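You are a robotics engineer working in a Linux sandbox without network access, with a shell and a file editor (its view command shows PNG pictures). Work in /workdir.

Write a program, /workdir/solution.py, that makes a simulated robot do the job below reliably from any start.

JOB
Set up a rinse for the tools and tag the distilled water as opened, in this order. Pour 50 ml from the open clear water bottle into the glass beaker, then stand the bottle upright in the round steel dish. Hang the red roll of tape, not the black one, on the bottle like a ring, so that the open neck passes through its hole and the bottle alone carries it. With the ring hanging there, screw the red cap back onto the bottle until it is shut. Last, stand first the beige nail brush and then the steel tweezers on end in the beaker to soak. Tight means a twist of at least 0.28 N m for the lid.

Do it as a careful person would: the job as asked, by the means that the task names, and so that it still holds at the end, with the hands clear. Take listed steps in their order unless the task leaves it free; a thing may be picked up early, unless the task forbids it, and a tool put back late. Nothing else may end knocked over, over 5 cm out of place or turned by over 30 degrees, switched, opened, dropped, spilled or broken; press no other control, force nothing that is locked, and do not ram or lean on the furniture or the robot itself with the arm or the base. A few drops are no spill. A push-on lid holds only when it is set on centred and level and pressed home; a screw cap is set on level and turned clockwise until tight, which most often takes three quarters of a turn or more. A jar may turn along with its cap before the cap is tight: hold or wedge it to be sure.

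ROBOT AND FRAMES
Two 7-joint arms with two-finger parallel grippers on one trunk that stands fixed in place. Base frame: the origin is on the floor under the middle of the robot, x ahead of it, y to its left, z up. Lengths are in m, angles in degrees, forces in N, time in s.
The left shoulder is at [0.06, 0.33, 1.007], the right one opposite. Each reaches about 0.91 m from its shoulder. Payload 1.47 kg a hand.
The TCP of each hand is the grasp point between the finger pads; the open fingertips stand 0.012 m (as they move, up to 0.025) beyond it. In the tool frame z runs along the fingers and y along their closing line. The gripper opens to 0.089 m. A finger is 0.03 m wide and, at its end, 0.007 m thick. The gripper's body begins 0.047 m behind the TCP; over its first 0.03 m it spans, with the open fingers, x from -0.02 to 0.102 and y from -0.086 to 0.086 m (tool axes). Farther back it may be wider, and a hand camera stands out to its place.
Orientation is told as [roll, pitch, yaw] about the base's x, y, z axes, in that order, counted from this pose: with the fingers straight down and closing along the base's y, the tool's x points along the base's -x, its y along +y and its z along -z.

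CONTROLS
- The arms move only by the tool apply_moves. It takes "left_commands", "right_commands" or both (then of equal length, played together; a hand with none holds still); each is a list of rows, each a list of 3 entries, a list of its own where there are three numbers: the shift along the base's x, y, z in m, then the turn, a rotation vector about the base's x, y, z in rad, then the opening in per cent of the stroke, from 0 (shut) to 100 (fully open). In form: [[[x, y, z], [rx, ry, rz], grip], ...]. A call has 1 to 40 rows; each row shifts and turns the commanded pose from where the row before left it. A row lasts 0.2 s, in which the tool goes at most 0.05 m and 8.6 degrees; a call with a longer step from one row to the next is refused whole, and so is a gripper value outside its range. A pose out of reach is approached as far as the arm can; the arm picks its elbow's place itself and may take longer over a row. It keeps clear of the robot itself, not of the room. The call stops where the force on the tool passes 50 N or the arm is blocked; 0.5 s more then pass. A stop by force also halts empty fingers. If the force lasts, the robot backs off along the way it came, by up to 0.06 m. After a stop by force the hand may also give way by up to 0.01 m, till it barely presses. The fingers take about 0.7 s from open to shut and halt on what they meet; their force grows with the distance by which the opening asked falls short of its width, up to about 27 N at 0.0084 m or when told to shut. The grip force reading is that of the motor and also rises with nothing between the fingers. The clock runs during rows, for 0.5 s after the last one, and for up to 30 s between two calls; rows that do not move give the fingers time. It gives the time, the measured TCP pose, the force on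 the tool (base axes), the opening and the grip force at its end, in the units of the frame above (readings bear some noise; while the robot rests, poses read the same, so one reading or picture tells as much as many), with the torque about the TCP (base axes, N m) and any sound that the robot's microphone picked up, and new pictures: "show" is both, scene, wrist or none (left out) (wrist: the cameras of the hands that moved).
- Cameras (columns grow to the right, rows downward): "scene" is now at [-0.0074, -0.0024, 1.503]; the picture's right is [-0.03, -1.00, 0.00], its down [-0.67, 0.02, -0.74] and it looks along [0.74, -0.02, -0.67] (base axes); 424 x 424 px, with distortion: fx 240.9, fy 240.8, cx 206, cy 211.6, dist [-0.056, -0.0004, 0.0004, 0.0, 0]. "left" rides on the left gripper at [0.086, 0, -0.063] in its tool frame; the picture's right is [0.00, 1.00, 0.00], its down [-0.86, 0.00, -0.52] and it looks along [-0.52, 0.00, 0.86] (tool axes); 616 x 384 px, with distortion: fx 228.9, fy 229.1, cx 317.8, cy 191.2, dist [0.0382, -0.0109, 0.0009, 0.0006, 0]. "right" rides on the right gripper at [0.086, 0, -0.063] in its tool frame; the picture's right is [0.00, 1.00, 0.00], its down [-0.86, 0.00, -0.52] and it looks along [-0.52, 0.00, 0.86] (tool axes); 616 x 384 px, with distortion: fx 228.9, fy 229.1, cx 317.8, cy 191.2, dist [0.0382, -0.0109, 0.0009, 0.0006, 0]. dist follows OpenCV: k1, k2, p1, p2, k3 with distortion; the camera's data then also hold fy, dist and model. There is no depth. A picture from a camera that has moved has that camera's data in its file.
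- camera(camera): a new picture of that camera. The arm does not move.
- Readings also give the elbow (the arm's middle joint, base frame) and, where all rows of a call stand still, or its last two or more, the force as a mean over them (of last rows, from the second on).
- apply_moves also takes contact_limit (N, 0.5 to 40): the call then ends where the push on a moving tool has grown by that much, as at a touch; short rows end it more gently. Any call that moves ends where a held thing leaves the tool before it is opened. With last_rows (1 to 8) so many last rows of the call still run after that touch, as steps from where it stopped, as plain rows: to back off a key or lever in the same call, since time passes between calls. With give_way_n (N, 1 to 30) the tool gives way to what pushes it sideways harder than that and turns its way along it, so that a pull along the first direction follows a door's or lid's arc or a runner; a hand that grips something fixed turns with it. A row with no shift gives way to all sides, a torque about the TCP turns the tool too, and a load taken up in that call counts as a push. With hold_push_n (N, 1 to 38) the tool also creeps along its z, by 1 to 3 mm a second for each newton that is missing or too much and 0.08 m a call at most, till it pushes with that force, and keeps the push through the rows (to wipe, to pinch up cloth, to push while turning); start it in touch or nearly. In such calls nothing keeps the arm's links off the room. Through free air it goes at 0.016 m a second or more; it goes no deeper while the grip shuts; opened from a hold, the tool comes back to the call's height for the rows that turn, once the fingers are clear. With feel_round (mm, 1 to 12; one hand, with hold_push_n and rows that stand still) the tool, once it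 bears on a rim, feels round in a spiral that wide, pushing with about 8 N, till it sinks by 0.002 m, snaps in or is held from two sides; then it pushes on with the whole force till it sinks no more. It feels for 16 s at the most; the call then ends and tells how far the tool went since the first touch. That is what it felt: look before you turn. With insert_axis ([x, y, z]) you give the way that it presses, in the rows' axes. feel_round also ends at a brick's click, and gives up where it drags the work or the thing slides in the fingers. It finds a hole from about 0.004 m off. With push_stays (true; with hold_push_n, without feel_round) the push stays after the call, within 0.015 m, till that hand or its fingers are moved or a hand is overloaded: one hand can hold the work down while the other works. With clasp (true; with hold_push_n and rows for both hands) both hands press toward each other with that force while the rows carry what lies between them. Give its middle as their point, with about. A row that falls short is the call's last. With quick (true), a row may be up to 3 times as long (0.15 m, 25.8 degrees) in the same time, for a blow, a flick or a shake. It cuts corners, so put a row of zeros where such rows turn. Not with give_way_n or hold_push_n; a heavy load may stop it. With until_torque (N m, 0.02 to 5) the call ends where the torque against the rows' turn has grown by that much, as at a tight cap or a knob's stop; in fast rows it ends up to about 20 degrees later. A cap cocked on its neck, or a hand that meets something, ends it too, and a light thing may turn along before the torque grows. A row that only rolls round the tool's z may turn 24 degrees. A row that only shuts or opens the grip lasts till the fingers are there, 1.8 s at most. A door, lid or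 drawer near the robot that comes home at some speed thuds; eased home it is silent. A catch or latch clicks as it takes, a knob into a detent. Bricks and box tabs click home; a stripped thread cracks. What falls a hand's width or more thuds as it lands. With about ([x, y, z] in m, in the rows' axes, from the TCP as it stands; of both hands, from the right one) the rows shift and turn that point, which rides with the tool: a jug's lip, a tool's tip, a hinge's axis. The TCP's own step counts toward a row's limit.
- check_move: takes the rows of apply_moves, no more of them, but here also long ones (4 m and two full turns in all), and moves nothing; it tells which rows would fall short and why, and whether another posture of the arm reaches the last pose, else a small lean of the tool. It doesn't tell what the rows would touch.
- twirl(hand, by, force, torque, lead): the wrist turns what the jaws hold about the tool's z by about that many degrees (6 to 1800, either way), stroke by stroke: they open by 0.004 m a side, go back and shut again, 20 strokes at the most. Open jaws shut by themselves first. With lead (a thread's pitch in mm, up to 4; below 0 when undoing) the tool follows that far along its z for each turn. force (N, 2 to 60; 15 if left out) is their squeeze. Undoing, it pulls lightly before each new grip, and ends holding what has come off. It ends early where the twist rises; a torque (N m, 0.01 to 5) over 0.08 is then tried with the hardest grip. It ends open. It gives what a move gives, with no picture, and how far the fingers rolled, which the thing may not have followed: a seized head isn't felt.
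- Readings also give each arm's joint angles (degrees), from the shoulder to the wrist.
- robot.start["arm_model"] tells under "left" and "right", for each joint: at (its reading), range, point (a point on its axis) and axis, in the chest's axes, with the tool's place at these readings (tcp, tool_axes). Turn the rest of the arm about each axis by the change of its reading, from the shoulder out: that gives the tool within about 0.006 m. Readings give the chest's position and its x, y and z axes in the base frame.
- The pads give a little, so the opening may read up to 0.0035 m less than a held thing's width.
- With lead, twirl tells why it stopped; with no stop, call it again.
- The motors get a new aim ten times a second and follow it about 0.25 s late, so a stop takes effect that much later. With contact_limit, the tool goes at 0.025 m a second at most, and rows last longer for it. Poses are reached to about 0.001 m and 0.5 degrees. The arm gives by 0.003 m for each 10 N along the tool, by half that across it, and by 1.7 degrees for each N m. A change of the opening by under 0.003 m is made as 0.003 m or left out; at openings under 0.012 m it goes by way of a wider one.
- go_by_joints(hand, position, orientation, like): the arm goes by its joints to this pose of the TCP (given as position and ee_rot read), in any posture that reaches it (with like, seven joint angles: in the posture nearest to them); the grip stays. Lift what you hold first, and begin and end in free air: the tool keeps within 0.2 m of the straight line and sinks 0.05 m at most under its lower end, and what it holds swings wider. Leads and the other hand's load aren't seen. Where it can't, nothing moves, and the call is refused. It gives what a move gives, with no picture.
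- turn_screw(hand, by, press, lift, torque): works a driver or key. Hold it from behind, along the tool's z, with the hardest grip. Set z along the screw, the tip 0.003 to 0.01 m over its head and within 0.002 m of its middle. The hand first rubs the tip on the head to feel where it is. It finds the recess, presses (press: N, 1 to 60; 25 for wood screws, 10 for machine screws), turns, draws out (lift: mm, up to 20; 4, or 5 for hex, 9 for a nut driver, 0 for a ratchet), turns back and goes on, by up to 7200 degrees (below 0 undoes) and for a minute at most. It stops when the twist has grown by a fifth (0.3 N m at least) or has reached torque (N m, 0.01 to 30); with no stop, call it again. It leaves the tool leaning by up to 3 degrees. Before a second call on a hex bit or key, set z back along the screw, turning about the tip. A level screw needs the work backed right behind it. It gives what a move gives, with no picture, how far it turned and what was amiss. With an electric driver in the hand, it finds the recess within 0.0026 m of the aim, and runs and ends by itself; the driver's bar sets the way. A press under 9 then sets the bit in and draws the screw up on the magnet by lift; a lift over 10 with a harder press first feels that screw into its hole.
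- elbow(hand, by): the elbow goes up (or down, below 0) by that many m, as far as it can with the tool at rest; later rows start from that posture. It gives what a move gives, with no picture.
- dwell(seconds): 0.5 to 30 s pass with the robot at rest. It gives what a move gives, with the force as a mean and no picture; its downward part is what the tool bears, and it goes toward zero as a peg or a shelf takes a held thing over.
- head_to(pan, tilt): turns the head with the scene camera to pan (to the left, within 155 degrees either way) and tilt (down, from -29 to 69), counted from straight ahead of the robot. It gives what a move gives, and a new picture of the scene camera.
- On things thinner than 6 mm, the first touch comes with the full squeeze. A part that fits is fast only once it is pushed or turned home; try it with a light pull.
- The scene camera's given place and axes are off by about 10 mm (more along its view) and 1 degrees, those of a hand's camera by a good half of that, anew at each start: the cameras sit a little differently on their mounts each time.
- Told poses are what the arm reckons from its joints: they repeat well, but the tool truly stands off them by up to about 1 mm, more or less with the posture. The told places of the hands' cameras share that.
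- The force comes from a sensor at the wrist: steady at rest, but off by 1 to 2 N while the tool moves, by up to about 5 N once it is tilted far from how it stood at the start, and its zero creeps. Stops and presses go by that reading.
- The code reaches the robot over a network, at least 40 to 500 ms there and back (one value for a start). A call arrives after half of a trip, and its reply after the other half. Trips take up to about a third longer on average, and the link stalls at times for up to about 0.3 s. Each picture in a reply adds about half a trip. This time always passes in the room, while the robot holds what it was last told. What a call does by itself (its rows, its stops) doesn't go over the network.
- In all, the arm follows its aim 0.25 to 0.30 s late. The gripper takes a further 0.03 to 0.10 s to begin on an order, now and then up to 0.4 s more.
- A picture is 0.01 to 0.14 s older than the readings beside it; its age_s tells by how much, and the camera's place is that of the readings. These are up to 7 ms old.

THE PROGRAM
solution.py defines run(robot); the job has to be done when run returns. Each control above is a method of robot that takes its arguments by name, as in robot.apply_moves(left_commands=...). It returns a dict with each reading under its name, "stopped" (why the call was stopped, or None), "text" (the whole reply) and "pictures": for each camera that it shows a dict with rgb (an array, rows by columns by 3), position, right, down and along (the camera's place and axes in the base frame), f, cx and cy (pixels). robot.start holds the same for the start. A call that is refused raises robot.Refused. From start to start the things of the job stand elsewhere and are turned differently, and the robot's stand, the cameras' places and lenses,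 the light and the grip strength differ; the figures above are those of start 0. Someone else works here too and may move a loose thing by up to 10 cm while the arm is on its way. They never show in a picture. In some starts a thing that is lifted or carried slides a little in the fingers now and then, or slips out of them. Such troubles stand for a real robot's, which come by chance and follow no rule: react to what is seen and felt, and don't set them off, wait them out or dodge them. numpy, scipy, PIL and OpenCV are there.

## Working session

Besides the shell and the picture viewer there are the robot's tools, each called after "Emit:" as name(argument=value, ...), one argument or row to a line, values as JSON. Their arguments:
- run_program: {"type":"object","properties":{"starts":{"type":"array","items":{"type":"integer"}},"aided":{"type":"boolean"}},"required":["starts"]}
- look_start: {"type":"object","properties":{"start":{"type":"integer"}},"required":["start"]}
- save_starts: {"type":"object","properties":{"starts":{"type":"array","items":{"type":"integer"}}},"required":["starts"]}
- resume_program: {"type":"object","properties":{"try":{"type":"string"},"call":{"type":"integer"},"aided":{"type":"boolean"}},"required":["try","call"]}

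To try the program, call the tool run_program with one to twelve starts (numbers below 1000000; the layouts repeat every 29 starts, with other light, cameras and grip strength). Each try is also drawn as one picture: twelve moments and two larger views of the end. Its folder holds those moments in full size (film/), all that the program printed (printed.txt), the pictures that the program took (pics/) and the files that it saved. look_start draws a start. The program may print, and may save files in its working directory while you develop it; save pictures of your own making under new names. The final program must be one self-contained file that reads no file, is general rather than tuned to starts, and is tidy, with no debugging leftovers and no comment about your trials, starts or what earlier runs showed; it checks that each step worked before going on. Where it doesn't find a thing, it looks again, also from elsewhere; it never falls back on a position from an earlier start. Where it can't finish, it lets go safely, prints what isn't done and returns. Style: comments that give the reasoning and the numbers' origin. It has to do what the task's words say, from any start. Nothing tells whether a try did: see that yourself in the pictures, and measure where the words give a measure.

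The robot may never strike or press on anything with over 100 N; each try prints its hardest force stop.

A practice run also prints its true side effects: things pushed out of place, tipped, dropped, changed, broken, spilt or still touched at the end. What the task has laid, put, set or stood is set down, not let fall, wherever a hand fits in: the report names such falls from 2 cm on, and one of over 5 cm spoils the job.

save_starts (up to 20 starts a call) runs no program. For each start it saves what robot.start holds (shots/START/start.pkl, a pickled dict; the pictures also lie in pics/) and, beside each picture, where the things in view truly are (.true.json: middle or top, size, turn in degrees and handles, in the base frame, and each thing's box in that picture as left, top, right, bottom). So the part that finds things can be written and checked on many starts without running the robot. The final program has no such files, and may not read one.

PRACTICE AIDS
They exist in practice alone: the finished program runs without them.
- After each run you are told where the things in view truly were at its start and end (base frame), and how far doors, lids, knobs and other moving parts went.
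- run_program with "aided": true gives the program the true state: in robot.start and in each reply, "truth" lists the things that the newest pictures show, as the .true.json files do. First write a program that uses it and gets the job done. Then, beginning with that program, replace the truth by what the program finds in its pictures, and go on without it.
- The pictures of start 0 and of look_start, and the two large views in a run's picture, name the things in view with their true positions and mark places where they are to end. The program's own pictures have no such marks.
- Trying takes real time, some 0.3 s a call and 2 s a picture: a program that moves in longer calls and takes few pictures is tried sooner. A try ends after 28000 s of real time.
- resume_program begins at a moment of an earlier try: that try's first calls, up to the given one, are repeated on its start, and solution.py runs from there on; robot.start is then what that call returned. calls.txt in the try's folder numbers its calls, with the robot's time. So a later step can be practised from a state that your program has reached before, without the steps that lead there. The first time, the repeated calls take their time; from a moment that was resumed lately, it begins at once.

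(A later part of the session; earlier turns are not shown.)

Emit:
run_program(
  starts=[228,229,230,231,244,245,246,247],
  aided=true,
)

```text
start 228: the program ran to its end; ended at 32 s after 9 calls; force stops 0; side effects: none; picture: runs/019_start228/film.png
truly, at the start (base frame, m): distilled water bottle middle [0.57, 0.049, 0.871], turned -80.0 degrees; lab beaker middle [0.539, -0.079, 0.797], turned -52.0 degrees; parts dish top [0.615, 0.36, 0.764], turned -88.0 degrees; insulating tape middle [0.529, 0.588, 0.759], turned 1.0 degrees; nail brush middle [0.699, -0.252, 0.767], turned -38.0 degrees; beaker top [0.54, -0.08, 0.754], turned -52.0 degrees; tweezers middle [0.552, -0.341, 0.754], turned 31.0 degrees; lid middle [0.57, 0.17, 0.761], turned -90.0 degrees
truly, at the end (base frame, m): distilled water bottle middle [0.57, 0.049, 0.871], turned -80.0 degrees; lab beaker middle [0.539, -0.079, 0.797], turned -52.0 degrees; parts dish top [0.615, 0.36, 0.764], turned -88.0 degrees; insulating tape middle [0.529, 0.588, 0.759], turned 1.0 degrees; nail brush middle [0.699, -0.252, 0.767], turned -38.0 degrees; tweezers middle [0.552, -0.341, 0.754], turned 31.0 degrees; lid middle [0.57, 0.17, 0.761], turned -90.0 degrees; insulating tape middle [0.625, 0.51, 0.759], turned -90.0 degrees; steel parts dish middle [0.615, 0.36, 0.771], turned -88.0 degrees
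truly, parts that move: tester dial turns from 0 (shut) to 180 (open) degrees: 0 at the start, 0 to 0 on the way, 0 at the end; copy socket jaw slides from 0 (shut) to 5 (open) mm: 0 at the start, 0 to 0 on the way, 0 at the end; check button slides from 0 (shut) to 3 (open) mm: -0 at the start, -0 to -0 on the way, -0 at the end; write button slides from 0 (shut) to 3 (open) mm: -0 at the start, -0 to -0 on the way, -0 at the end; eraser timer dial turns from 0 (shut) to 270 (open) degrees: 0 at the start, 0 to 0 on the way, 0 at the end
pour 50 ml into the beaker: the right hand has no free way to the bottle
pour 50 ml into the beaker: the right hand has no free way to the bottle
pour 50 ml into the beaker: the right hand has no free way to the bottle
pour 50 ml into the beaker: the right hand has no free way to the bottle
pour 50 ml into the beaker: the right hand has no free way to the bottle
pour 50 ml into the beaker: the right hand has no free way to the bottle
pour 50 ml into the beaker: the right hand has no free way to the bottle
take the hands away: the right hand has no free way to its side
take the hands away: the right hand has no free way to its side
take the hands away: the right hand has no free way to its side
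take the hands away: the right hand has no free way to its side
take the hands away: the right hand has no free way to its side
take the hands away: the right hand has no free way to its side
take the hands away: the right hand has no free way to its side
not done: pour 50 ml into the beaker; stand the bottle in the dish; hang the red tape on the bottle; screw the cap on; stand the nail brush in the beaker; stand the tweezers in the beaker

start 229: the program ran to its end; ended at 357 s after 223 calls; force stops 0; side effects: none; picture: runs/019_start229/film.png
truly, at the start (base frame, m): distilled water bottle middle [0.584, -0.106, 0.871], turned 11.0 degrees; lab beaker middle [0.765, -0.353, 0.797], turned -99.0 degrees; parts dish top [0.631, 0.218, 0.764], turned 118.0 degrees; insulating tape middle [0.708, 0.514, 0.759], turned -133.0 degrees; nail brush middle [0.722, -0.485, 0.767], turned 88.0 degrees; beaker top [0.765, -0.355, 0.754], turned -99.0 degrees; tweezers middle [0.598, -0.368, 0.754], turned -56.0 degrees
truly, at the end (base frame, m): distilled water bottle middle [0.631, 0.219, 0.885], turned 29.0 degrees; lab beaker middle [0.765, -0.353, 0.797], turned -98.0 degrees; insulating tape middle [0.631, 0.219, 0.975], turned -121.0 degrees; nail brush middle [0.767, -0.353, 0.801], turned 144.0 degrees; beaker top [0.765, -0.355, 0.754], turned -98.0 degrees; tweezers middle [0.758, -0.379, 0.814], turned 29.0 degrees; lid middle [0.631, 0.219, 1.0], turned 152.0 degrees; insulating tape middle [0.675, 0.41, 0.759], turned -90.0 degrees; steel parts dish middle [0.631, 0.218, 0.771], turned 118.0 degrees; soldering iron middle [0.873, 0.372, 0.788], turned -90.0 degrees; rechargeable battery middle [0.848, -0.456, 0.757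], turned -81.0 degrees
truly, parts that move: copy socket lever turns from 0 (shut) to 80 (open) degrees: 0 at the start, 0 to 0 on the way, 0 at the end; copy socket jaw slides from 0 (shut) to 5 (open) mm: 0 at the start, 0 to 0 on the way, 0 at the end; tester bay spring slides from 0 (shut) to 4 (open) mm: -0 at the start, -0 to -0 on the way, -0 at the end; tester dial turns from 0 (shut) to 180 (open) degrees: 0 at the start, 0 to 0 on the way, 0 at the end; first charger bay spring slides from 0 (shut) to 4 (open) mm: -0 at the start, -0 to -0 on the way, -0 at the end; second charger bay spring slides from 0 (shut) to 4 (open) mm: -0 at the start, -0 to -0 on the way, -0 at the end; write button slides from 0 (shut) to 3 (open) mm: -0 at the start, -0 to -0 on the way, -0 at the end; check button slides from 0 (shut) to 3 (open) mm: -0 at the start, -0 to -0 on the way, -0 at the end
poured 51 ml
level the right hand has no free way level
FORCED DROP at [ 0.733 -0.414  0.912] lean 24
stand the nail brush in the beaker: the nail brush slipped out of the fingers
stand the tweezers in the beaker: lost sight of the tweezers
done

start 230: the program ran to its end; ended at 336 s after 158 calls; force stops 0; side effects: none; picture: runs/019_start230/film.png
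truly, at the start (base frame, m): distilled water bottle middle [0.669, 0.019, 0.871], turned 92.0 degrees; lab beaker middle [0.72, -0.225, 0.797], turned 153.0 degrees; parts dish top [0.598, 0.319, 0.764], turned -83.0 degrees; insulating tape middle [0.729, 0.458, 0.759], turned 32.0 degrees; nail brush middle [0.586, -0.366, 0.767], turned 97.0 degrees; beaker top [0.718, -0.224, 0.754], turned 153.0 degrees; tweezers middle [0.699, -0.325, 0.754], turned 160.0 degrees; lid middle [0.57, 0.17, 0.761], turned -90.0 degrees
truly, at the end (base frame, m): distilled water bottle middle [0.601, 0.317, 0.885], turned 114.0 degrees; lab beaker middle [0.722, -0.224, 0.797], turned 156.0 degrees; parts dish top [0.598, 0.319, 0.764], turned -83.0 degrees; insulating tape middle [0.601, 0.317, 0.975], turned -66.0 degrees; nail brush middle [0.705, -0.291, 0.767], turned 160.0 degrees; beaker top [0.72, -0.223, 0.754], turned 156.0 degrees; tweezers middle [0.699, -0.325, 0.754], turned 160.0 degrees; lid middle [0.601, 0.317, 1.0], turned 152.0 degrees; insulating tape middle [0.625, 0.51, 0.759], turned -90.0 degrees; steel parts dish middle [0.598, 0.319, 0.771], turned -83.0 degrees; soldering iron middle [0.823, 0.472, 0.788], turned -90.0 degrees; rechargeable battery middle [0.791, -0.434, 0.757], turned -76.0 degrees; rechargeable battery middle [0.806, -0.473, 0.757], turned -101.0 degrees; rechargeable battery middle [0.798, -0.356, 0.757], turned -81.0 degrees; rechargeable battery middle [0.812, -0.395, 0.757], turned -98.0 degrees; iron stand middle [0.822, 0.467, 0.773], turned -90.0 degrees
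truly, parts that move: tester dial turns from 0 (shut) to 180 (open) degrees: 0 at the start, 0 to 0 on the way, 0 at the end; copy socket jaw slides from 0 (shut) to 5 (open) mm: 0 at the start, 0 to 0 on the way, 0 at the end; write button slides from 0 (shut) to 3 (open) mm: -0 at the start, -0 to -0 on the way, -0 at the end; check button slides from 0 (shut) to 3 (open) mm: -0 at the start, -0 to -0 on the way, -0 at the end; tester bay spring slides from 0 (shut) to 4 (open) mm: -0 at the start, -0 to -0 on the way, -0 at the end; copy socket lever turns from 0 (shut) to 80 (open) degrees: 0 at the start, 0 to 0 on the way, 0 at the end; first charger bay spring slides from 0 (shut) to 4 (open) mm: -0 at the start, -0 to -0 on the way, -0 at the end; fume fan switch turns from 0 (shut) to 44 (open) degrees: -0 at the start, -0 to -0 on the way, -0 at the end
poured 51 ml
level the right hand has no free way level
FORCED DROP at [ 0.635 -0.28   0.863] lean 42
stand the nail brush in the beaker: the nail brush slipped out of the fingers
stand the nail brush in the beaker: the right hand has no free way to the nail brush
stand the nail brush in the beaker: the right hand has no free way to the nail brush
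stand the nail brush in the beaker: the right hand has no free way to the nail brush
stand the nail brush in the beaker: the right hand has no free way to the nail brush
stand the nail brush in the beaker: the right hand has no free way to the nail brush
stand the nail brush in the beaker: the right hand has no free way to the nail brush
not done: stand the nail brush in the beaker; stand the tweezers in the beaker

start 231: the program ran to its end; ended at 397 s after 205 calls; force stops 0; side effects: none; picture: runs/019_start231/film.png
truly, at the start (base frame, m): distilled water bottle middle [0.677, -0.021, 0.871], turned -30.0 degrees; lab beaker middle [0.569, -0.106, 0.797], turned 170.0 degrees; parts dish top [0.665, 0.22, 0.764], turned -90.0 degrees; insulating tape middle [0.626, 0.578, 0.759], turned -90.0 degrees; nail brush middle [0.604, -0.273, 0.767], turned 173.0 degrees; tweezers middle [0.561, -0.431, 0.754], turned -25.0 degrees
truly, at the end (base frame, m): distilled water bottle middle [0.666, 0.218, 0.885], turned -46.0 degrees; lab beaker middle [0.568, -0.103, 0.797], turned 174.0 degrees; insulating tape middle [0.666, 0.218, 0.975], turned -46.0 degrees; nail brush middle [0.566, -0.095, 0.801], turned 90.0 degrees; beaker top [0.566, -0.103, 0.754], turned 174.0 degrees; tweezers middle [0.561, -0.128, 0.814], turned 80.0 degrees; lid middle [0.666, 0.218, 1.0], turned 157.0 degrees; insulating tape middle [0.625, 0.46, 0.759], turned -90.0 degrees; soldering iron middle [0.823, 0.422, 0.788], turned -90.0 degrees; rechargeable battery middle [0.791, -0.484, 0.757], turned -76.0 degrees; steel parts dish middle [0.665, 0.22, 0.771], turned -90.0 degrees; rechargeable battery middle [0.798, -0.406, 0.757], turned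 -81.0 degrees; rechargeable battery middle [0.812, -0.445, 0.757], turned -98.0 degrees; rechargeable battery middle [0.806, -0.523, 0.757], turned -101.0 degrees; iron stand middle [0.822, 0.417, 0.773], turned -90.0 degrees; second charger bay spring middle [0.846, -0.356, 0.784], slid to -0.0 (shut 0.0, open 0.004)
truly, parts that move: soldering station switch turns from 0 (shut) to 44 (open) degrees: -0 at the start, -0 to -0 on the way, -0 at the end; copy socket jaw slides from 0 (shut) to 5 (open) mm: 0 at the start, 0 to 0 on the way, 0 at the end; tester dial turns from 0 (shut) to 180 (open) degrees: 0 at the start, 0 to 0 on the way, 0 at the end; tester bay spring slides from 0 (shut) to 4 (open) mm: -0 at the start, -0 to -0 on the way, -0 at the end; check button slides from 0 (shut) to 3 (open) mm: -0 at the start, -0 to -0 on the way, -0 at the end; write button slides from 0 (shut) to 3 (open) mm: -0 at the start, -0 to -0 on the way, -0 at the end; copy socket lever turns from 0 (shut) to 80 (open) degrees: 0 at the start, 0 to 0 on the way, 0 at the end; eraser timer dial turns from 0 (shut) to 270 (open) degrees: 0 at the start, 0 to 0 on the way, 0 at the end
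poured 53 ml
FORCED DROP at [ 0.642 -0.213  0.807] lean 3
stand the nail brush in the beaker: the nail brush slipped out of the fingers
done

start 244: the program ran to its end; ended at 328 s after 202 calls; force stops 0; side effects: none; picture: runs/019_start244/film.png
truly, at the start (base frame, m): distilled water bottle middle [0.626, 0.013, 0.871], turned -165.0 degrees; lab beaker middle [0.688, -0.101, 0.797], turned -8.0 degrees; parts dish top [0.665, 0.27, 0.764], turned -90.0 degrees; insulating tape middle [0.638, 0.423, 0.759], turned 56.0 degrees; nail brush middle [0.525, -0.089, 0.767], turned 72.0 degrees; beaker top [0.69, -0.101, 0.754], turned -8.0 degrees; tweezers middle [0.562, -0.231, 0.754], turned 94.0 degrees
truly, at the end (base frame, m): distilled water bottle middle [0.668, 0.271, 0.885], turned -165.0 degrees; lab beaker middle [0.689, -0.102, 0.797], turned -8.0 degrees; insulating tape middle [0.667, 0.27, 0.975], turned 75.0 degrees; nail brush middle [0.698, -0.099, 0.801], turned -49.0 degrees; beaker top [0.691, -0.102, 0.754], turned -8.0 degrees; tweezers middle [0.675, -0.121, 0.813], turned 80.0 degrees; lid middle [0.668, 0.271, 1.0], turned 169.0 degrees; insulating tape middle [0.625, 0.51, 0.759], turned -90.0 degrees; steel parts dish middle [0.665, 0.27, 0.771], turned -90.0 degrees; soldering iron middle [0.823, 0.472, 0.788], turned -90.0 degrees; rechargeable battery middle [0.791, -0.434, 0.757], turned -76.0 degrees; rechargeable battery middle [0.806, -0.473, 0.757], turned -101.0 degrees; rechargeable battery middle [0.798, -0.356, 0.757], turned -81.0 degrees; rechargeable battery middle [0.812, -0.395, 0.757], turned -98.0 degrees; iron stand middle [0.822, 0.467, 0.773], turned -90.0 degrees;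 circuit board middle [0.806, 0.318, 0.76], turned -86.0 degrees
truly, parts that move: tester dial turns from 0 (shut) to 180 (open) degrees: 0 at the start, 0 to 0 on the way, 0 at the end; copy socket jaw slides from 0 (shut) to 5 (open) mm: 0 at the start, 0 to 0 on the way, 0 at the end; write button slides from 0 (shut) to 3 (open) mm: -0 at the start, -0 to -0 on the way, -0 at the end; copy socket lever turns from 0 (shut) to 80 (open) degrees: 0 at the start, 0 to 0 on the way, 0 at the end; tester bay spring slides from 0 (shut) to 4 (open) mm: -0 at the start, -0 to -0 on the way, -0 at the end; check button slides from 0 (shut) to 3 (open) mm: -0 at the start, -0 to -0 on the way, -0 at the end; fume fan switch turns from 0 (shut) to 44 (open) degrees: -0 at the start, -0 to -0 on the way, -0 at the end; soldering station switch turns from 0 (shut) to 44 (open) degrees: -0 at the start, -0 to -0 on the way, -0 at the end
poured 48 ml
level the right hand has no free way level
FORCED DROP at [ 0.623 -0.078  0.915] lean 70
stand the nail brush in the beaker: the nail brush slipped out of the fingers
done

start 245: the program ran to its end; ended at 363 s after 213 calls; force stops 0; side effects: none; picture: runs/019_start245/film.png
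truly, at the start (base frame, m): distilled water bottle middle [0.71, 0.019, 0.871], turned 171.0 degrees; lab beaker middle [0.678, -0.155, 0.797], turned 162.0 degrees; parts dish top [0.665, 0.22, 0.764], turned -90.0 degrees; insulating tape middle [0.576, 0.344, 0.759], turned -79.0 degrees; nail brush middle [0.584, -0.398, 0.767], turned -17.0 degrees; beaker top [0.676, -0.154, 0.754], turned 162.0 degrees; tweezers middle [0.581, -0.123, 0.754], turned -81.0 degrees
truly, at the end (base frame, m): distilled water bottle middle [0.669, 0.216, 0.885], turned -167.0 degrees; lab beaker middle [0.678, -0.155, 0.797], turned 162.0 degrees; parts dish top [0.665, 0.22, 0.764], turned -90.0 degrees; insulating tape middle [0.669, 0.216, 0.975], turned 133.0 degrees; nail brush middle [0.679, -0.148, 0.802], turned -127.0 degrees; beaker top [0.676, -0.154, 0.754], turned 162.0 degrees; tweezers middle [0.658, -0.166, 0.811], turned -42.0 degrees; lid middle [0.669, 0.216, 1.0], turned 153.0 degrees; insulating tape middle [0.625, 0.46, 0.759], turned -90.0 degrees; soldering iron middle [0.823, 0.422, 0.788], turned -90.0 degrees; steel parts dish middle [0.665, 0.22, 0.771], turned -90.0 degrees; rechargeable battery middle [0.791, -0.484, 0.757], turned -76.0 degrees; rechargeable battery middle [0.798, -0.406, 0.757], turned -81.0 degrees; rechargeable battery middle [0.812, -0.445, 0.757], turned -98.0 degrees; iron stand middle [0.822, 0.417, 0.773], turned -90.0 degrees; rechargeable battery middle [0.806, -0.523, 0.757], turned -101.0 degrees
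truly, parts that move: soldering station switch turns from 0 (shut) to 44 (open) degrees: -0 at the start, -0 to -0 on the way, -0 at the end; copy socket jaw slides from 0 (shut) to 5 (open) mm: 0 at the start, 0 to 0 on the way, 0 at the end; tester dial turns from 0 (shut) to 180 (open) degrees: 0 at the start, 0 to 0 on the way, 0 at the end; tester bay spring slides from 0 (shut) to 4 (open) mm: -0 at the start, -0 to -0 on the way, -0 at the end; check button slides from 0 (shut) to 3 (open) mm: -0 at the start, -0 to -0 on the way, -0 at the end; eraser timer dial turns from 0 (shut) to 270 (open) degrees: 0 at the start, 0 to 0 on the way, 0 at the end; copy socket lever turns from 0 (shut) to 80 (open) degrees: 0 at the start, 0 to 0 on the way, 0 at the end; fume fan switch turns from 0 (shut) to 44 (open) degrees: -0 at the start, -0 to -0 on the way, -0 at the end
poured 54 ml
hang the red tape on the bottle: the red tape had been moved
FORCED DROP at [ 0.619 -0.296  0.806] lean 1
stand the nail brush in the beaker: the nail brush slipped out of the fingers
stand the nail brush in the beaker: the nail brush had been moved
done

start 246: the program ran to its end; ended at 430 s after 206 calls; force stops 0; side effects: none; picture: runs/019_start246/film.png
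truly, at the start (base frame, m): distilled water bottle middle [0.642, 0.099, 0.871], turned -175.0 degrees; lab beaker middle [0.527, 0.069, 0.797], turned 91.0 degrees; parts dish top [0.665, 0.27, 0.764], turned -90.0 degrees; insulating tape middle [0.53, 0.361, 0.759], turned -24.0 degrees; nail brush middle [0.651, -0.319, 0.767], turned 36.0 degrees; tweezers middle [0.69, -0.01, 0.754], turned 0.0 degrees; lid middle [0.57, 0.17, 0.761], turned -90.0 degrees
truly, at the end (base frame, m): distilled water bottle middle [0.664, 0.268, 0.885], turned -165.0 degrees; lab beaker middle [0.527, 0.069, 0.797], turned 91.0 degrees; insulating tape middle [0.664, 0.268, 0.975], turned -45.0 degrees; nail brush middle [0.525, 0.077, 0.801], turned 106.0 degrees; beaker top [0.527, 0.071, 0.754], turned 91.0 degrees; tweezers middle [0.529, 0.044, 0.814], turned 72.0 degrees; lid middle [0.664, 0.268, 1.0], turned 93.0 degrees; insulating tape middle [0.625, 0.51, 0.759], turned -90.0 degrees; steel parts dish middle [0.665, 0.27, 0.771], turned -90.0 degrees; soldering iron middle [0.823, 0.472, 0.788], turned -90.0 degrees; rechargeable battery middle [0.791, -0.434, 0.757], turned -76.0 degrees; rechargeable battery middle [0.806, -0.473, 0.757], turned -101.0 degrees; rechargeable battery middle [0.798, -0.356, 0.757], turned -81.0 degrees; rechargeable battery middle [0.812, -0.395, 0.757], turned -98.0 degrees; iron stand middle [0.822, 0.467, 0.773], turned -90.0 degrees; circuit board middle [0.806, 0.318, 0.76], turned -86.0 degrees
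truly, parts that move: tester dial turns from 0 (shut) to 180 (open) degrees: 0 at the start, 0 to 0 on the way, 0 at the end; copy socket jaw slides from 0 (shut) to 5 (open) mm: 0 at the start, 0 to 0 on the way, 0 at the end; check button slides from 0 (shut) to 3 (open) mm: -0 at the start, -0 to -0 on the way, -0 at the end; write button slides from 0 (shut) to 3 (open) mm: -0 at the start, -0 to -0 on the way, -0 at the end; copy socket lever turns from 0 (shut) to 80 (open) degrees: 0 at the start, 0 to 0 on the way, 0 at the end; eraser timer dial turns from 0 (shut) to 270 (open) degrees: 0 at the start, 0 to 0 on the way, 0 at the end; fume fan switch turns from 0 (shut) to 44 (open) degrees: -0 at the start, -0 to -0 on the way, -0 at the end; second charger bay spring slides from 0 (shut) to 4 (open) mm: -0 at the start, -0 to -0 on the way, -0 at the end
poured 51 ml
FORCED DROP at [ 0.616 -0.078  0.833] lean 74
stand the nail brush in the beaker: the nail brush slipped out of the fingers
done

start 247: the program ran to its end; ended at 495 s after 248 calls; force stops 0; side effects: none; picture: runs/019_start247/film.png
truly, at the start (base frame, m): distilled water bottle middle [0.707, 0.027, 0.871], turned -83.0 degrees; lab beaker middle [0.543, -0.035, 0.797], turned 165.0 degrees; parts dish top [0.591, 0.358, 0.764], turned 177.0 degrees; insulating tape middle [0.536, 0.626, 0.759], turned 53.0 degrees; nail brush middle [0.724, -0.266, 0.767], turned 19.0 degrees; tweezers middle [0.563, -0.223, 0.754], turned 17.0 degrees; lid middle [0.57, 0.17, 0.761], turned -90.0 degrees
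truly, at the end (base frame, m): distilled water bottle middle [0.592, 0.367, 0.885], turned -64.0 degrees; lab beaker middle [0.543, -0.036, 0.797], turned 166.0 degrees; parts dish top [0.591, 0.358, 0.764], turned 177.0 degrees; insulating tape middle [0.592, 0.367, 0.975], turned 116.0 degrees; nail brush middle [0.549, -0.037, 0.802], turned 150.0 degrees; beaker top [0.542, -0.035, 0.754], turned 166.0 degrees; tweezers middle [0.517, -0.039, 0.814], turned 68.0 degrees; lid middle [0.592, 0.367, 1.0], turned 140.0 degrees; steel parts dish middle [0.591, 0.358, 0.771], turned 177.0 degrees; insulating tape middle [0.625, 0.51, 0.759], turned -90.0 degrees; rechargeable battery middle [0.791, -0.434, 0.757], turned -76.0 degrees; rechargeable battery middle [0.806, -0.473, 0.757], turned -101.0 degrees; rechargeable battery middle [0.798, -0.356, 0.757], turned -81.0 degrees; rechargeable battery middle [0.812, -0.395, 0.757], turned -98.0 degrees; iron stand middle [0.822, 0.468, 0.773], turned -90.0 degrees; circuit board middle [0.806, 0.318, 0.76], turned -86.0 degrees
truly, parts that move: tester bay spring slides from 0 (shut) to 4 (open) mm: -0 at the start, -0 to -0 on the way, -0 at the end; tester dial turns from 0 (shut) to 180 (open) degrees: 0 at the start, 0 to 0 on the way, 0 at the end; copy socket jaw slides from 0 (shut) to 5 (open) mm: 0 at the start, 0 to 0 on the way, 0 at the end; write button slides from 0 (shut) to 3 (open) mm: -0 at the start, -0 to -0 on the way, -0 at the end; check button slides from 0 (shut) to 3 (open) mm: -0 at the start, -0 to -0 on the way, -0 at the end; copy socket lever turns from 0 (shut) to 80 (open) degrees: 0 at the start, 0 to 0 on the way, 0 at the end; eraser timer dial turns from 0 (shut) to 270 (open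) degrees: 0 at the start, 0 to 0 on the way, 0 at the end; fume fan switch turns from 0 (shut) to 44 (open) degrees: -0 at the start, -0 to -0 on the way, -0 at the end
poured 50 ml
FORCED DROP at [ 0.574 -0.133  0.91 ] lean 74
stand the nail brush in the beaker: the nail brush slipped out of the fingers
stand the nail brush in the beaker: the fingers met something on their way to the nail brush
stand the nail brush in the beaker: the nail brush had been moved
stand the tweezers in the beaker: the right hand has no free way to the beaker
stand the tweezers in the beaker: the right hand has no free way to the beaker
stand the tweezers in the beaker: the right hand has no free way to the beaker
stand the tweezers in the beaker: the beaker had been moved
stand the tweezers in the beaker: the beaker had been moved
done
```

```bash
cd /workdir; ls; ls runs | tail -20; wc -l src/*; cat build.sh
```

```text
build.sh
dev
pics
runs
shots
solution.py
src
start0
tab.py
v
017_start215
017_start217
017_start218
017_start219
018_start220
018_start221
018_start222
018_start223
018_start224
018_start225
018_start226
018_start227
019_start228
019_start229
019_start230
019_start231
019_start244
019_start245
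019_start246
019_start247
   141 src/a_base.py
   280 src/b_camera.py
   378 src/c_find.py
   345 src/d_arm.py
   487 src/e_hand.py
   492 src/f_job.py
  2123 total
#!/bin/sh
# ./build.sh dev -> with the logging wrapper; ./build.sh -> the final program
cd /workdir; cat src/*.py > solution.py
[ "$1" = dev ] && cat dev/wrap.py >> solution.py
python3 -c "import ast;ast.parse(open('/workdir/solution.py').read())"; wc -l solution.py
```

```bash
cd /workdir; cat src/a_base.py; cat src/d_arm.py
```

```text
"""Pour 50 ml, stand the bottle in the dish, ring it with tape, cap it, and soak two tools.

The right hand pours, holds the bottle and moves the tools; the left hand brings the tape and
the cap. Everything is found with the two hand cameras, which are first calibrated against the
bench and the fingers. Lengths are in m, forces in N, and a pose is a 4 x 4 matrix.
"""
import copy
import warnings
from contextlib import suppress
from dataclasses import dataclass, replace
from functools import cached_property
from itertools import product

import cv2
import numpy as np
from scipy.sparse import coo_matrix
from scipy.sparse.csgraph import connected_components
from scipy.spatial.transform import Rotation

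# Sizes of the bench and of the things on it, as measured. Heights count from a thing's foot.
BENCH = 0.75
BOTTLE_R, BOTTLE_H, SHOULDER_H, NECK_H = 0.038, 0.243, 0.16, 0.218
MOUTH_R = 0.014
COLLAR_R, COLLAR_LOW, COLLAR_TOP = 0.0162, 0.218, 0.222    # the red band under the thread
LABEL_R, LABEL_TOP = 0.0377, 0.14                           # its top stripe is teal
BEAKER_R, BEAKER_H, BEAKER_WALL, BEAKER_FLOOR = 0.0355, 0.095, 0.002, 0.004
DISH_R, DISH_H, DISH_FLOOR, DISH_FLOOR_R = 0.0755, 0.042, 0.014, 0.058
TAPE_R, TAPE_CORE_R, TAPE_HOLE_R, TAPE_H = 0.031, 0.0203, 0.0175, 0.019
CAP_R, CAP_H = 0.0175, 0.022
BRUSH = np.array([0.095, 0.036, 0.034])
TWEEZERS = np.array([0.120, 0.011, 0.009])

X, Y, UP = np.eye(3)
HANDS = ('left', 'right')
STROKE = 0.089
FINGERS_DOWN = np.diag([-1.0, 1.0, -1.0])                   # where roll, pitch and yaw are zero


class Trouble(Exception):
    """A step did not work; the message says how."""


class NoWay(Trouble):
    """No move was found that keeps clear of everything, so nothing has been touched."""


class Refusal(Trouble):
    """The robot refused a call, so nothing has moved."""


# ------------------------------------------------------------------------------------ geometry

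def unit(v):
    v = np.asarray(v, float)
    return v / np.linalg.norm(v, axis=-1, keepdims=True)


def heading(degrees):
    return np.array([np.cos(np.radians(degrees)), np.sin(np.radians(degrees)), 0.0])


def bearing(v):
    return np.degrees(np.arctan2(v[1], v[0]))


def pose(position=(0, 0, 0), axes=np.eye(3)):
    result = np.eye(4)
    result[:3, :3], result[:3, 3] = axes, position
    return result


def turn(axis, degrees):
    return Rotation.from_rotvec(np.radians(degrees) * np.asarray(axis, float)).as_matrix()


def nudge(six):
    """The pose made of a shift and a rotation vector."""
    return pose(six[:3], Rotation.from_rotvec(six[3:6]).as_matrix())


def axes_from(z, x):
    """Axes with this z, and with their x as near to the given one as can be."""
    z = unit(z)
    x = unit(x - z * (x @ z))
    return np.column_stack([x, np.cross(z, x), z])


def from_angles(angles):
    return Rotation.from_euler('xyz', angles, degrees=True).as_matrix() @ FINGERS_DOWN


def to_angles(axes):
    with warnings.catch_warnings():
        warnings.simplefilter('ignore')      # a level tool is in gimbal lock, which does no harm
        return Rotation.from_matrix(axes @ FINGERS_DOWN).as_euler('xyz', degrees=True)


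def shifted(frame, shift):
    return pose(frame[:3, 3] + shift, frame[:3, :3])


def backed(tool, distance, up=0.0):
    return shifted(tool, up * UP - distance * tool[:3, 2])


def at_height(frame, z):
    return shifted(frame, (z - frame[2, 3]) * UP)


def apply(frame, points):
    return points @ frame[:3, :3].T + frame[:3, 3]


def inverse(frame):
    return np.linalg.inv(frame)


def difference(a, b):
    """The shift and the rotation vector, in base axes, that lead from pose a to pose b."""
    return b[:3, 3] - a[:3, 3], Rotation.from_matrix(b[:3, :3] @ a[:3, :3].T).as_rotvec()


def apart(a, b):
    """The level distance between two poses."""
    return np.linalg.norm(a[:2, 3] - b[:2, 3])


def lean(frame):
    """The angle in degrees between a frame's z and the vertical."""
    return np.degrees(np.arccos(np.clip(frame[2, 2], -1, 1)))


def circle(radius, z=0.0, count=36):
    a = np.linspace(0, 2 * np.pi, count, endpoint=False)
    return np.c_[radius * np.cos(a), radius * np.sin(a), np.full(count, z)]


def tip_reach(width):
    """How far the fingertips stand beyond the TCP; they swing on an arc (felt on the bench)."""
    return np.interp(width, [0.008, 0.0326, 0.062, STROKE], [0.025, 0.0244, 0.0205, 0.012])


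# ------------------------------------------------------------------------------- the arm model
# Bodies are sets of spheres (x, y, z, radius); obstacles are upright columns (x, y, radius, top).

NO_SPHERES = np.zeros((0, 4))
PALM = np.array([[0, y, -0.073, 0.026] for y in (-0.026, 0, 0.026)]
                + [[0, y, -0.115, 0.035] for y in (-0.015, 0.015)]
                + [[0, 0, z, 0.045] for z in (-0.16, -0.21, -0.26)]
                + [[0.09, 0, -0.08, 0.027], [0.06, 0, -0.11, 0.012],      # the camera on its stalk
                   [-0.042, 0, -0.108, 0.026]])                           # the box opposite it
POSTS = np.array([[-0.03, 0, 0.08, 1.6], [0.06, 0.33, 0.06, 1.07], [0.06, -0.33, 0.06, 1.07]])
CLUTTER = 0.03               # the small things that lie about near the job are lower than this
HIGH = 1.12                  # a TCP up here carries the tools well over everything


def finger_spheres(width):
    tip, inner = tip_reach(width), width / 2
    one = np.array([[x, inner + 0.0035, tip - 0.004, 0.004] for x in (-0.011, 0.011)]
                   + [[x, inner + 0.0065, tip - 0.022, 0.007] for x in (-0.009, 0.009)]
                   + [[0, inner + 0.008, tip - 0.048, 0.014],
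                      [0, 0.048 + 0.337 * width, tip - 0.083, 0.012]])
    return np.vstack([one, one * [1, -1, 1, 1]])


def placed(frames, spheres):
    """Spheres given in a frame's own axes, for one frame or a stack of them."""
    centres = spheres[:, :3] @ np.swapaxes(frames[..., :3, :3], -1, -2) + frames[..., None, :3, 3]
    return np.concatenate([centres, np.broadcast_to(spheres[:, 3:], centres.shape[:-1] + (1,))], -1)


def column_gap(spheres, columns):
    if not len(columns) or not spheres.shape[-2]:
        return np.ones(spheres.shape[:-2])
    s = spheres[..., None, :]
    out = np.hypot(s[..., 0] - columns[:, 0], s[..., 1] - columns[:, 1]) - columns[:, 2]
    over = s[..., 2] - columns[:, 3]
    gap = np.where((out > 0) & (over > 0), np.hypot(out, over), np.maximum(out, over))
    return (gap - s[..., 3]).min((-1, -2))


def sphere_gap(spheres, others):
    squares = ((spheres[..., :3] ** 2).sum(-1)[..., None] + (others[:, :3] ** 2).sum(-1)
               - 2 * spheres[..., :3] @ others[:, :3].T)
    return (np.sqrt(np.maximum(squares, 0)) - spheres[..., 3:] - others[:, 3]).min((-1, -2))


class Arm:
    """Forward and inverse kinematics, for many postures at once."""

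    def __init__(self, start, name):
        model = start['arm_model'][name]
        chest = pose(start['chest position'], np.array(start['chest axes']).T)
        self.at = np.radians(model['at'])
        self.points = apply(chest, np.array(model['point']))
        self.axes = unit(np.array(model['axis']) @ chest[:3, :3].T)
        self.tool = chest @ pose(
            model['tcp'], Rotation.from_matrix(np.array(model['tool_axes']).T).as_matrix())
        self.twists = np.zeros((7, 4, 4))
        for twist, axis, point in zip(self.twists, self.axes, self.points):
            twist[:3, :3] = np.cross(np.eye(3), axis)
            twist[:3, 3] = -np.cross(axis, point)
        # The elbow is straight at 23 degrees, and folds the arm onto itself beyond about 160.
        limits = np.array(model['range'], float) + [3, -3]
        limits[3], limits[5, 1] = (28, 162), 150
        self.low, self.high = np.radians(limits).T
        # Beyond these, the shoulder is turned over or the wrist is bent backward.
        limits[0, 0], limits[2, 1], limits[5, 0] = -45, 45, 0
        self.easy = np.radians(limits).T

    def forward(self, q):
        """The tool's pose, and each joint's point and axis."""
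        frame, points, axes = np.eye(4), [], []
        for twist, point, axis, angle in zip(self.twists, self.points, self.axes, (q - self.at).T):
            angle = angle[:, None, None]
            frame = frame @ (np.eye(4) + np.sin(angle) * twist + (1 - np.cos(angle)) * (twist @ twist))
            points.append(frame[:, :3, :3] @ point + frame[:, :3, 3])
            axes.append(frame[:, :3, :3] @ axis)
        return frame @ self.tool, np.stack(points, 1), np.stack(axes, 1)

    def solve(self, targets, q, steps):
        """Damped least-norm steps toward the targets, which is how the rows move the arm too."""
        free = np.ones(q.shape)
        for step in range(steps + 1):
            tool, points, axes = self.forward(q)
            spin = 0.5 * np.cross(tool[:, :3, :3], targets[:, :3, :3], axis=1).sum(2)
            error = np.c_[targets[:, :3, 3] - tool[:, :3, 3], 0.3 * spin]
            reached = np.linalg.norm(error, axis=1) < 0.001
            if step == steps or (step and reached.all()):
                return q, reached & (np.einsum('nij,nij->n', tool[:, :3, :3], targets[:, :3, :3]) > 2)
            slopes = np.concatenate([np.cross(axes, tool[:, None, :3, 3] - points), 0.3 * axes], 2)
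            slopes *= free[..., None]
            change = (slopes @ np.linalg.solve(np.swapaxes(slopes, 1, 2) @ slopes + 1e-4 * np.eye(6),
                                               error[..., None]))[..., 0]
            change /= np.maximum(1, abs(change).max(1, keepdims=True) / 0.5)
            # A joint that has run into its limit sits the next step out.
            q, wanted = np.clip(q + change, self.low, self.high), q + change
            free = np.where(q == wanted, 1.0, 0.02)

    def links(self, q):
        """Spheres over the upper arm, the elbow, the forearm and the wrist."""
        points = self.forward(q.reshape(-1, 7))[1]
        shoulder, elbow, wrist = points[:, 0], points[:, 3], points[:, 5]
        centres = [(shoulder + elbow) / 2] + [elbow + s * (wrist - elbow) for s in np.linspace(0, 1, 5)]
        radii = np.broadcast_to([[0.06], [0.07], [0.06], [0.06], [0.06], [0.055]], (len(points), 6, 1))
        return np.concatenate([np.stack(centres, 1), radii], 2).reshape(*q.shape[:-1], 6, 4)


# ------------------------------------------------------------------------------ planning moves

@dataclass
class Leg:
    """A straight move to a pose. `near` names the things that the hand is meant to come up to."""
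    tool: np.ndarray
    width: float
    load: np.ndarray = None  # spheres in tool axes
    near: tuple = ()


@dataclass
class Option:
    """One way of doing something: its legs, how much it is disliked, and the caller's note."""
    legs: list
    cost: float = 0.0
    note: object = None


@dataclass
class Way:
    """How to get to an option's first pose: by rows through `via`, or by way of a new posture."""
    cost: float
    option: Option
    via: list = None
    posture: np.ndarray = None


def between(a, b, step=0.035, degrees=14):
    """Poses along the straight move from a to b, without a itself."""
    shift, spin = difference(a, b)
    count = int(np.ceil(max(np.linalg.norm(shift) / step,
                            np.degrees(np.linalg.norm(spin)) / degrees, 1e-6)))
    shares = np.arange(1, count + 1)[:, None] / count
    poses = np.tile(np.eye(4), (count, 1, 1))
    poses[:, :3, :3] = Rotation.from_rotvec(shares * spin).as_matrix() @ a[:3, :3]
    poses[:, :3, 3] = a[:3, 3] + shares * shift
    return poses


def tightness(gap, had=1.0):
    """The cost of passing this closely: none beyond 3 cm, and ruled out under 2 mm.

    An arm that `had` little room to begin with may move on, only not closer still.
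    """
    gap = gap + max(0.03 - had, 0) * (gap > had - 0.001)
    return np.where(gap < 0.002, np.inf, 2 * np.clip(1 - gap / 0.03, 0, 1) ** 2)


class Planner:
    """Weighs moves of one arm against the bench, the things on it and the other arm."""

    def __init__(self, arm, other_arm, columns, corner, loose):
        self.arm, self.other_arm, self.columns = arm, other_arm, columns
        self.corner = corner     # where the bench's front edge meets its right one
        self.loose = loose       # the spheres of a load that could be picked up again after a fall

    def columns_but(self, near=()):
        return np.vstack([NO_SPHERES] + [c for kind, c in self.columns.items() if kind not in near])

    def bench_gap(self, spheres):
        out = self.corner[0] - spheres[..., 0]
        over = spheres[..., 2] - BENCH - CLUTTER
        gap = np.where((out > 0) & (over > 0), np.hypot(out, over), np.maximum(out, over))
        return (gap - spheres[..., 3]).min(-1)

    def hand_gap(self, poses, leg):
        """How much room the hand and its load have at each pose."""
        tips = np.vstack([finger_spheres(leg.width), NO_SPHERES if leg.load is None else leg.load])
        body = placed(poses, np.vstack([PALM, tips]))
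        low = body[..., :len(PALM), :] if leg.near else body
        return np.min([column_gap(body, self.columns_but(leg.near)), self.bench_gap(low) + 0.01,
                       column_gap(body, POSTS), sphere_gap(body, self.other_arm) - 0.005], 0)

    def link_gap(self, q):
        links = self.arm.links(q)
        return np.min([column_gap(links, self.columns_but()), self.bench_gap(links),
                       column_gap(links[..., :4, :], POSTS[:1]), column_gap(links[..., 4:, :], POSTS),
                       sphere_gap(links, self.other_arm) - 0.01], 0) - 0.005

    def blindness(self, eye, point):
        """The cost of looking past the other arm, or past a thing that is not the one looked at."""
        line = np.c_[eye + np.linspace(0, 1, 15)[:, None] * (point - eye), np.zeros(15)]
        columns = self.columns_but()
        columns = columns[np.linalg.norm(columns[:, :2] - point[:2], axis=1) > 0.05]
        return 2 * ramp(-min(sphere_gap(line, self.other_arm), column_gap(line, columns)), -0.04, 0.02)

    def peril(self, poses):
        """The cost of carrying the load along the poses: by how far it would fall if it slipped.

        It bounces about as far as its top has fallen, which near an edge means the floor.
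        """
        if not len(self.loose):
            return 0.0
        load = placed(poses, self.loose)
        top = (load[..., 2] + load[..., 3]).max(-1) - BENCH
        inside = (load[..., :2].mean(-2) - self.corner).min(-1)
        return 0.3 * (top + BENCH * ramp(1.5 * top - inside, 0.05, 0.25)).sum()

    def low_roads(self, here, tool):
        """Ways toward a pose that keep the load low, and perhaps level, until it is nearly there."""
        if not len(self.loose):
            return []
        now, then = placed(here, self.loose), placed(tool, self.loose)
        low = max((now[:, 2] - now[:, 3]).min(), BENCH + CLUTTER + 0.015)
        climb, roads = (then[:, 2] - then[:, 3]).min() - low, []
        *_, z, w = Rotation.from_matrix(tool[:3, :3] @ here[:3, :3].T).as_quat()
        level = turn(UP, 2 * np.degrees(np.arctan2(z, w))) @ here[:3, :3]      # the turn's level part
        middle = self.loose[:, :3].mean(0)
        for aside in (-60, 0, 60) if climb > 0.04 else ():
            foot = shifted(tool, climb * (0.7 * heading(bearing(here[:3, 3] - tool[:3, 3]) + aside) - UP))
            roads += [[foot], [at_height(pose(apply(foot, middle) - level @ middle, level), here[2, 3]), foot]]
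        return roads

    def path(self, start, legs):
        """The poses along the legs, and the least room that the hand has on the way."""
        poses, gap = [start[None]], 1.0
        for leg in legs:
            poses.append(between(poses[-1][-1], leg.tool))
            gap = min(gap, self.hand_gap(poses[-1], leg).min())
        return np.concatenate(poses), gap

    def follow(self, paths, q, had=1.0):
        """Follow each path from its posture. Returns the costs and the last postures."""
        length = max(map(len, paths))
        poses = np.stack([path[np.minimum(np.arange(length), len(path) - 1)] for path in paths])
        postures, cost = [q], np.zeros(len(q))
        for k in range(1, length):
            live = np.isfinite(cost) & (k < np.array([len(path) for path in paths]))
            q = q.copy()
            if live.any():
                q[live], reached = self.arm.solve(poses[live, k], q[live], 7)
                cost[live] += np.where(reached, 0, np.inf)
            postures.append(q)
        postures = np.stack(postures, 1)
        live = np.isfinite(cost)
        if live.any():
            way = postures[live]
            margin = np.degrees(np.minimum(way - self.arm.low, self.arm.high - way)[:, 1:].min((1, 2)))
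            jump = np.degrees(abs(np.diff(way, axis=1)).max((1, 2)))     # large near a singularity
            odd = np.maximum(self.arm.easy[0] - way, way - self.arm.easy[1]).max(1).clip(0, 0.5).sum(1)
            cost[live] += (np.clip(1 - margin / 20, 0, 1) ** 2 + np.clip(jump / 20 - 1, 0, None) + 2 * odd
                           + tightness(self.link_gap(way).min(1), had))
        return cost, q

    def gate(self, tool):
        """A pose high over the given one, and near enough for the wrist to get up there."""
        high = at_height(tool, max(tool[2, 3], HIGH))
        wrist = backed(high, 0.247)[:3, 3] - self.arm.points[0]
        room = np.sqrt(max(0.6 ** 2 - wrist[2] ** 2, 0.09))
        return shifted(high, -unit(wrist * [1, 1, 0]) * max(np.hypot(*wrist[:2]) - room, 0))

    def stretch(self, option):
        """The cost of having the wrist near the end of its reach."""
        wrists = np.array([backed(leg.tool, 0.247)[:3, 3] for leg in option.legs])
        far = np.linalg.norm(wrists - self.arm.points[0], axis=1).max()
        return np.inf if far > 0.76 else 10 * max(far - 0.62, 0)

    def shortlist(self, options, count=20):
        """The options that leave the hand the most room, each with its cost."""
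        rated = [(option.cost + self.stretch(option) + tightness(gap) + self.peril(poses), option)
                 for option in options for poses, gap in [self.path(option.legs[0].tool, option.legs)]]
        rated = sorted((r for r in rated if np.isfinite(r[0])), key=lambda r: r[0])
        return rated[:count]

    def by_rows(self, here, q, rated):
        """Ways that keep the arm's posture."""
        ways, paths = [], []
        for cost, option in rated:
            entry = option.legs[0]
            rest = self.path(entry.tool, option.legs[1:])[0][1:]
            had = self.hand_gap(here[None], Leg(here, entry.width, entry.load))[0]
            rise = shifted(here, max(entry.tool[2, 3] - here[2, 3], 0.05) * UP)
            for extra, via in ((0, []), (0.15, [rise]), (0.15, [self.gate(entry.tool)]),
                               (0.3, [self.gate(here), self.gate(entry.tool)]),
                               (0.4, [rise, self.gate(here), self.gate(entry.tool)]),
                               *((0, road) for road in self.low_roads(here, entry.tool))):
                poses, gap = self.path(here, [Leg(tool, entry.width, entry.load)
                                              for tool in via + [entry.tool]])
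                extra += tightness(gap, had) + self.peril(poses)
                if np.isfinite(extra):
                    paths.append(np.concatenate([poses, rest]))
                    ways.append(Way(cost + extra + 0.01 * len(paths[-1]), option, via=via))
        if ways:
            costs, _ = self.follow(paths, np.tile(q, (len(ways), 1)), self.link_gap(q))
            for way, cost in zip(ways, costs):
                way.cost += cost
        return [way for way in ways if np.isfinite(way.cost)]

    def by_joints(self, here, q, rated, seeds=28):
        """Ways that begin with a swing into a new posture, high over the option's first pose."""
        starts = []
        for cost, option in rated:
            entry = option.legs[0]
            gate = self.gate(entry.tool)
            poses, gap = self.path(gate, [Leg(gate, entry.width, entry.load)] + option.legs)
            if gap >= 0.002:
                peril = self.peril(self.path(here, [replace(entry, tool=tool) for tool in
                                                    (self.gate(here), gate, entry.tool)])[0])
                starts.append((cost + peril + 0.01 * len(poses), option, poses))
        if not starts:
            return []
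        index = np.repeat(np.arange(len(starts)), seeds)
        guesses = np.random.default_rng(0).uniform(*self.arm.easy, (len(index), 7))
        postures, reached = self.arm.solve(np.stack([starts[i][2][0] for i in index]), guesses, 25)
        index, postures = index[reached], postures[reached]
        if not len(index):
            return []
        costs, ends = self.follow([starts[i][2] for i in index], postures)
        elbow_height = self.arm.links(ends)[:, 1, 2]
        costs += 0.5 + 0.12 * abs(postures - q).max(1) + 3 * np.clip(1.1 - elbow_height, 0, None)
        return [Way(starts[i][0] + cost, starts[i][1], posture=posture)
                for i, cost, posture in zip(index, costs, postures)
                if np.isfinite(cost) and abs(posture - q).max() > 0.3]

    def joint_route(self, start, goal, leg):
        """Postures from one to the other, by way of a third where the direct swing is not clear.

        Each swing also meets go_by_joints' own bounds, so that it has no reason to go round.
        """
        spread = np.linspace(0, 1, 150)[:, None] * np.random.default_rng(0).normal(size=(150, 7))
        middles = np.clip((start + goal) / 2 + spread, self.arm.low + 0.1, self.arm.high - 0.1)
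        shares = np.linspace(0, 1, 13)[:, None]

        def clear(a, b):
            q = a[:, None] + shares * (b - a)[:, None]
            poses = self.arm.forward(q.reshape(-1, 7))[0].reshape(*q.shape[:2], 4, 4)
            p = poses[..., :3, 3]
            line = p[:, :1] + shares * (p[:, -1:] - p[:, :1])
            return ((np.linalg.norm(p - line, axis=2).max(1) < 0.19)
                    & (p[..., 2].min(1) > np.minimum(p[:, 0, 2], p[:, -1, 2]) - 0.045)
                    & (self.hand_gap(poses, leg).min(1) > 0.03) & (self.link_gap(q).min(1) > 0.01))

        if clear(start[None], goal[None])[0]:
            return [goal]
        good = clear(np.tile(start, (150, 1)), middles) & clear(middles, np.tile(goal, (150, 1)))
        return [middles[np.argmax(good)], goal] if good.any() else None
```

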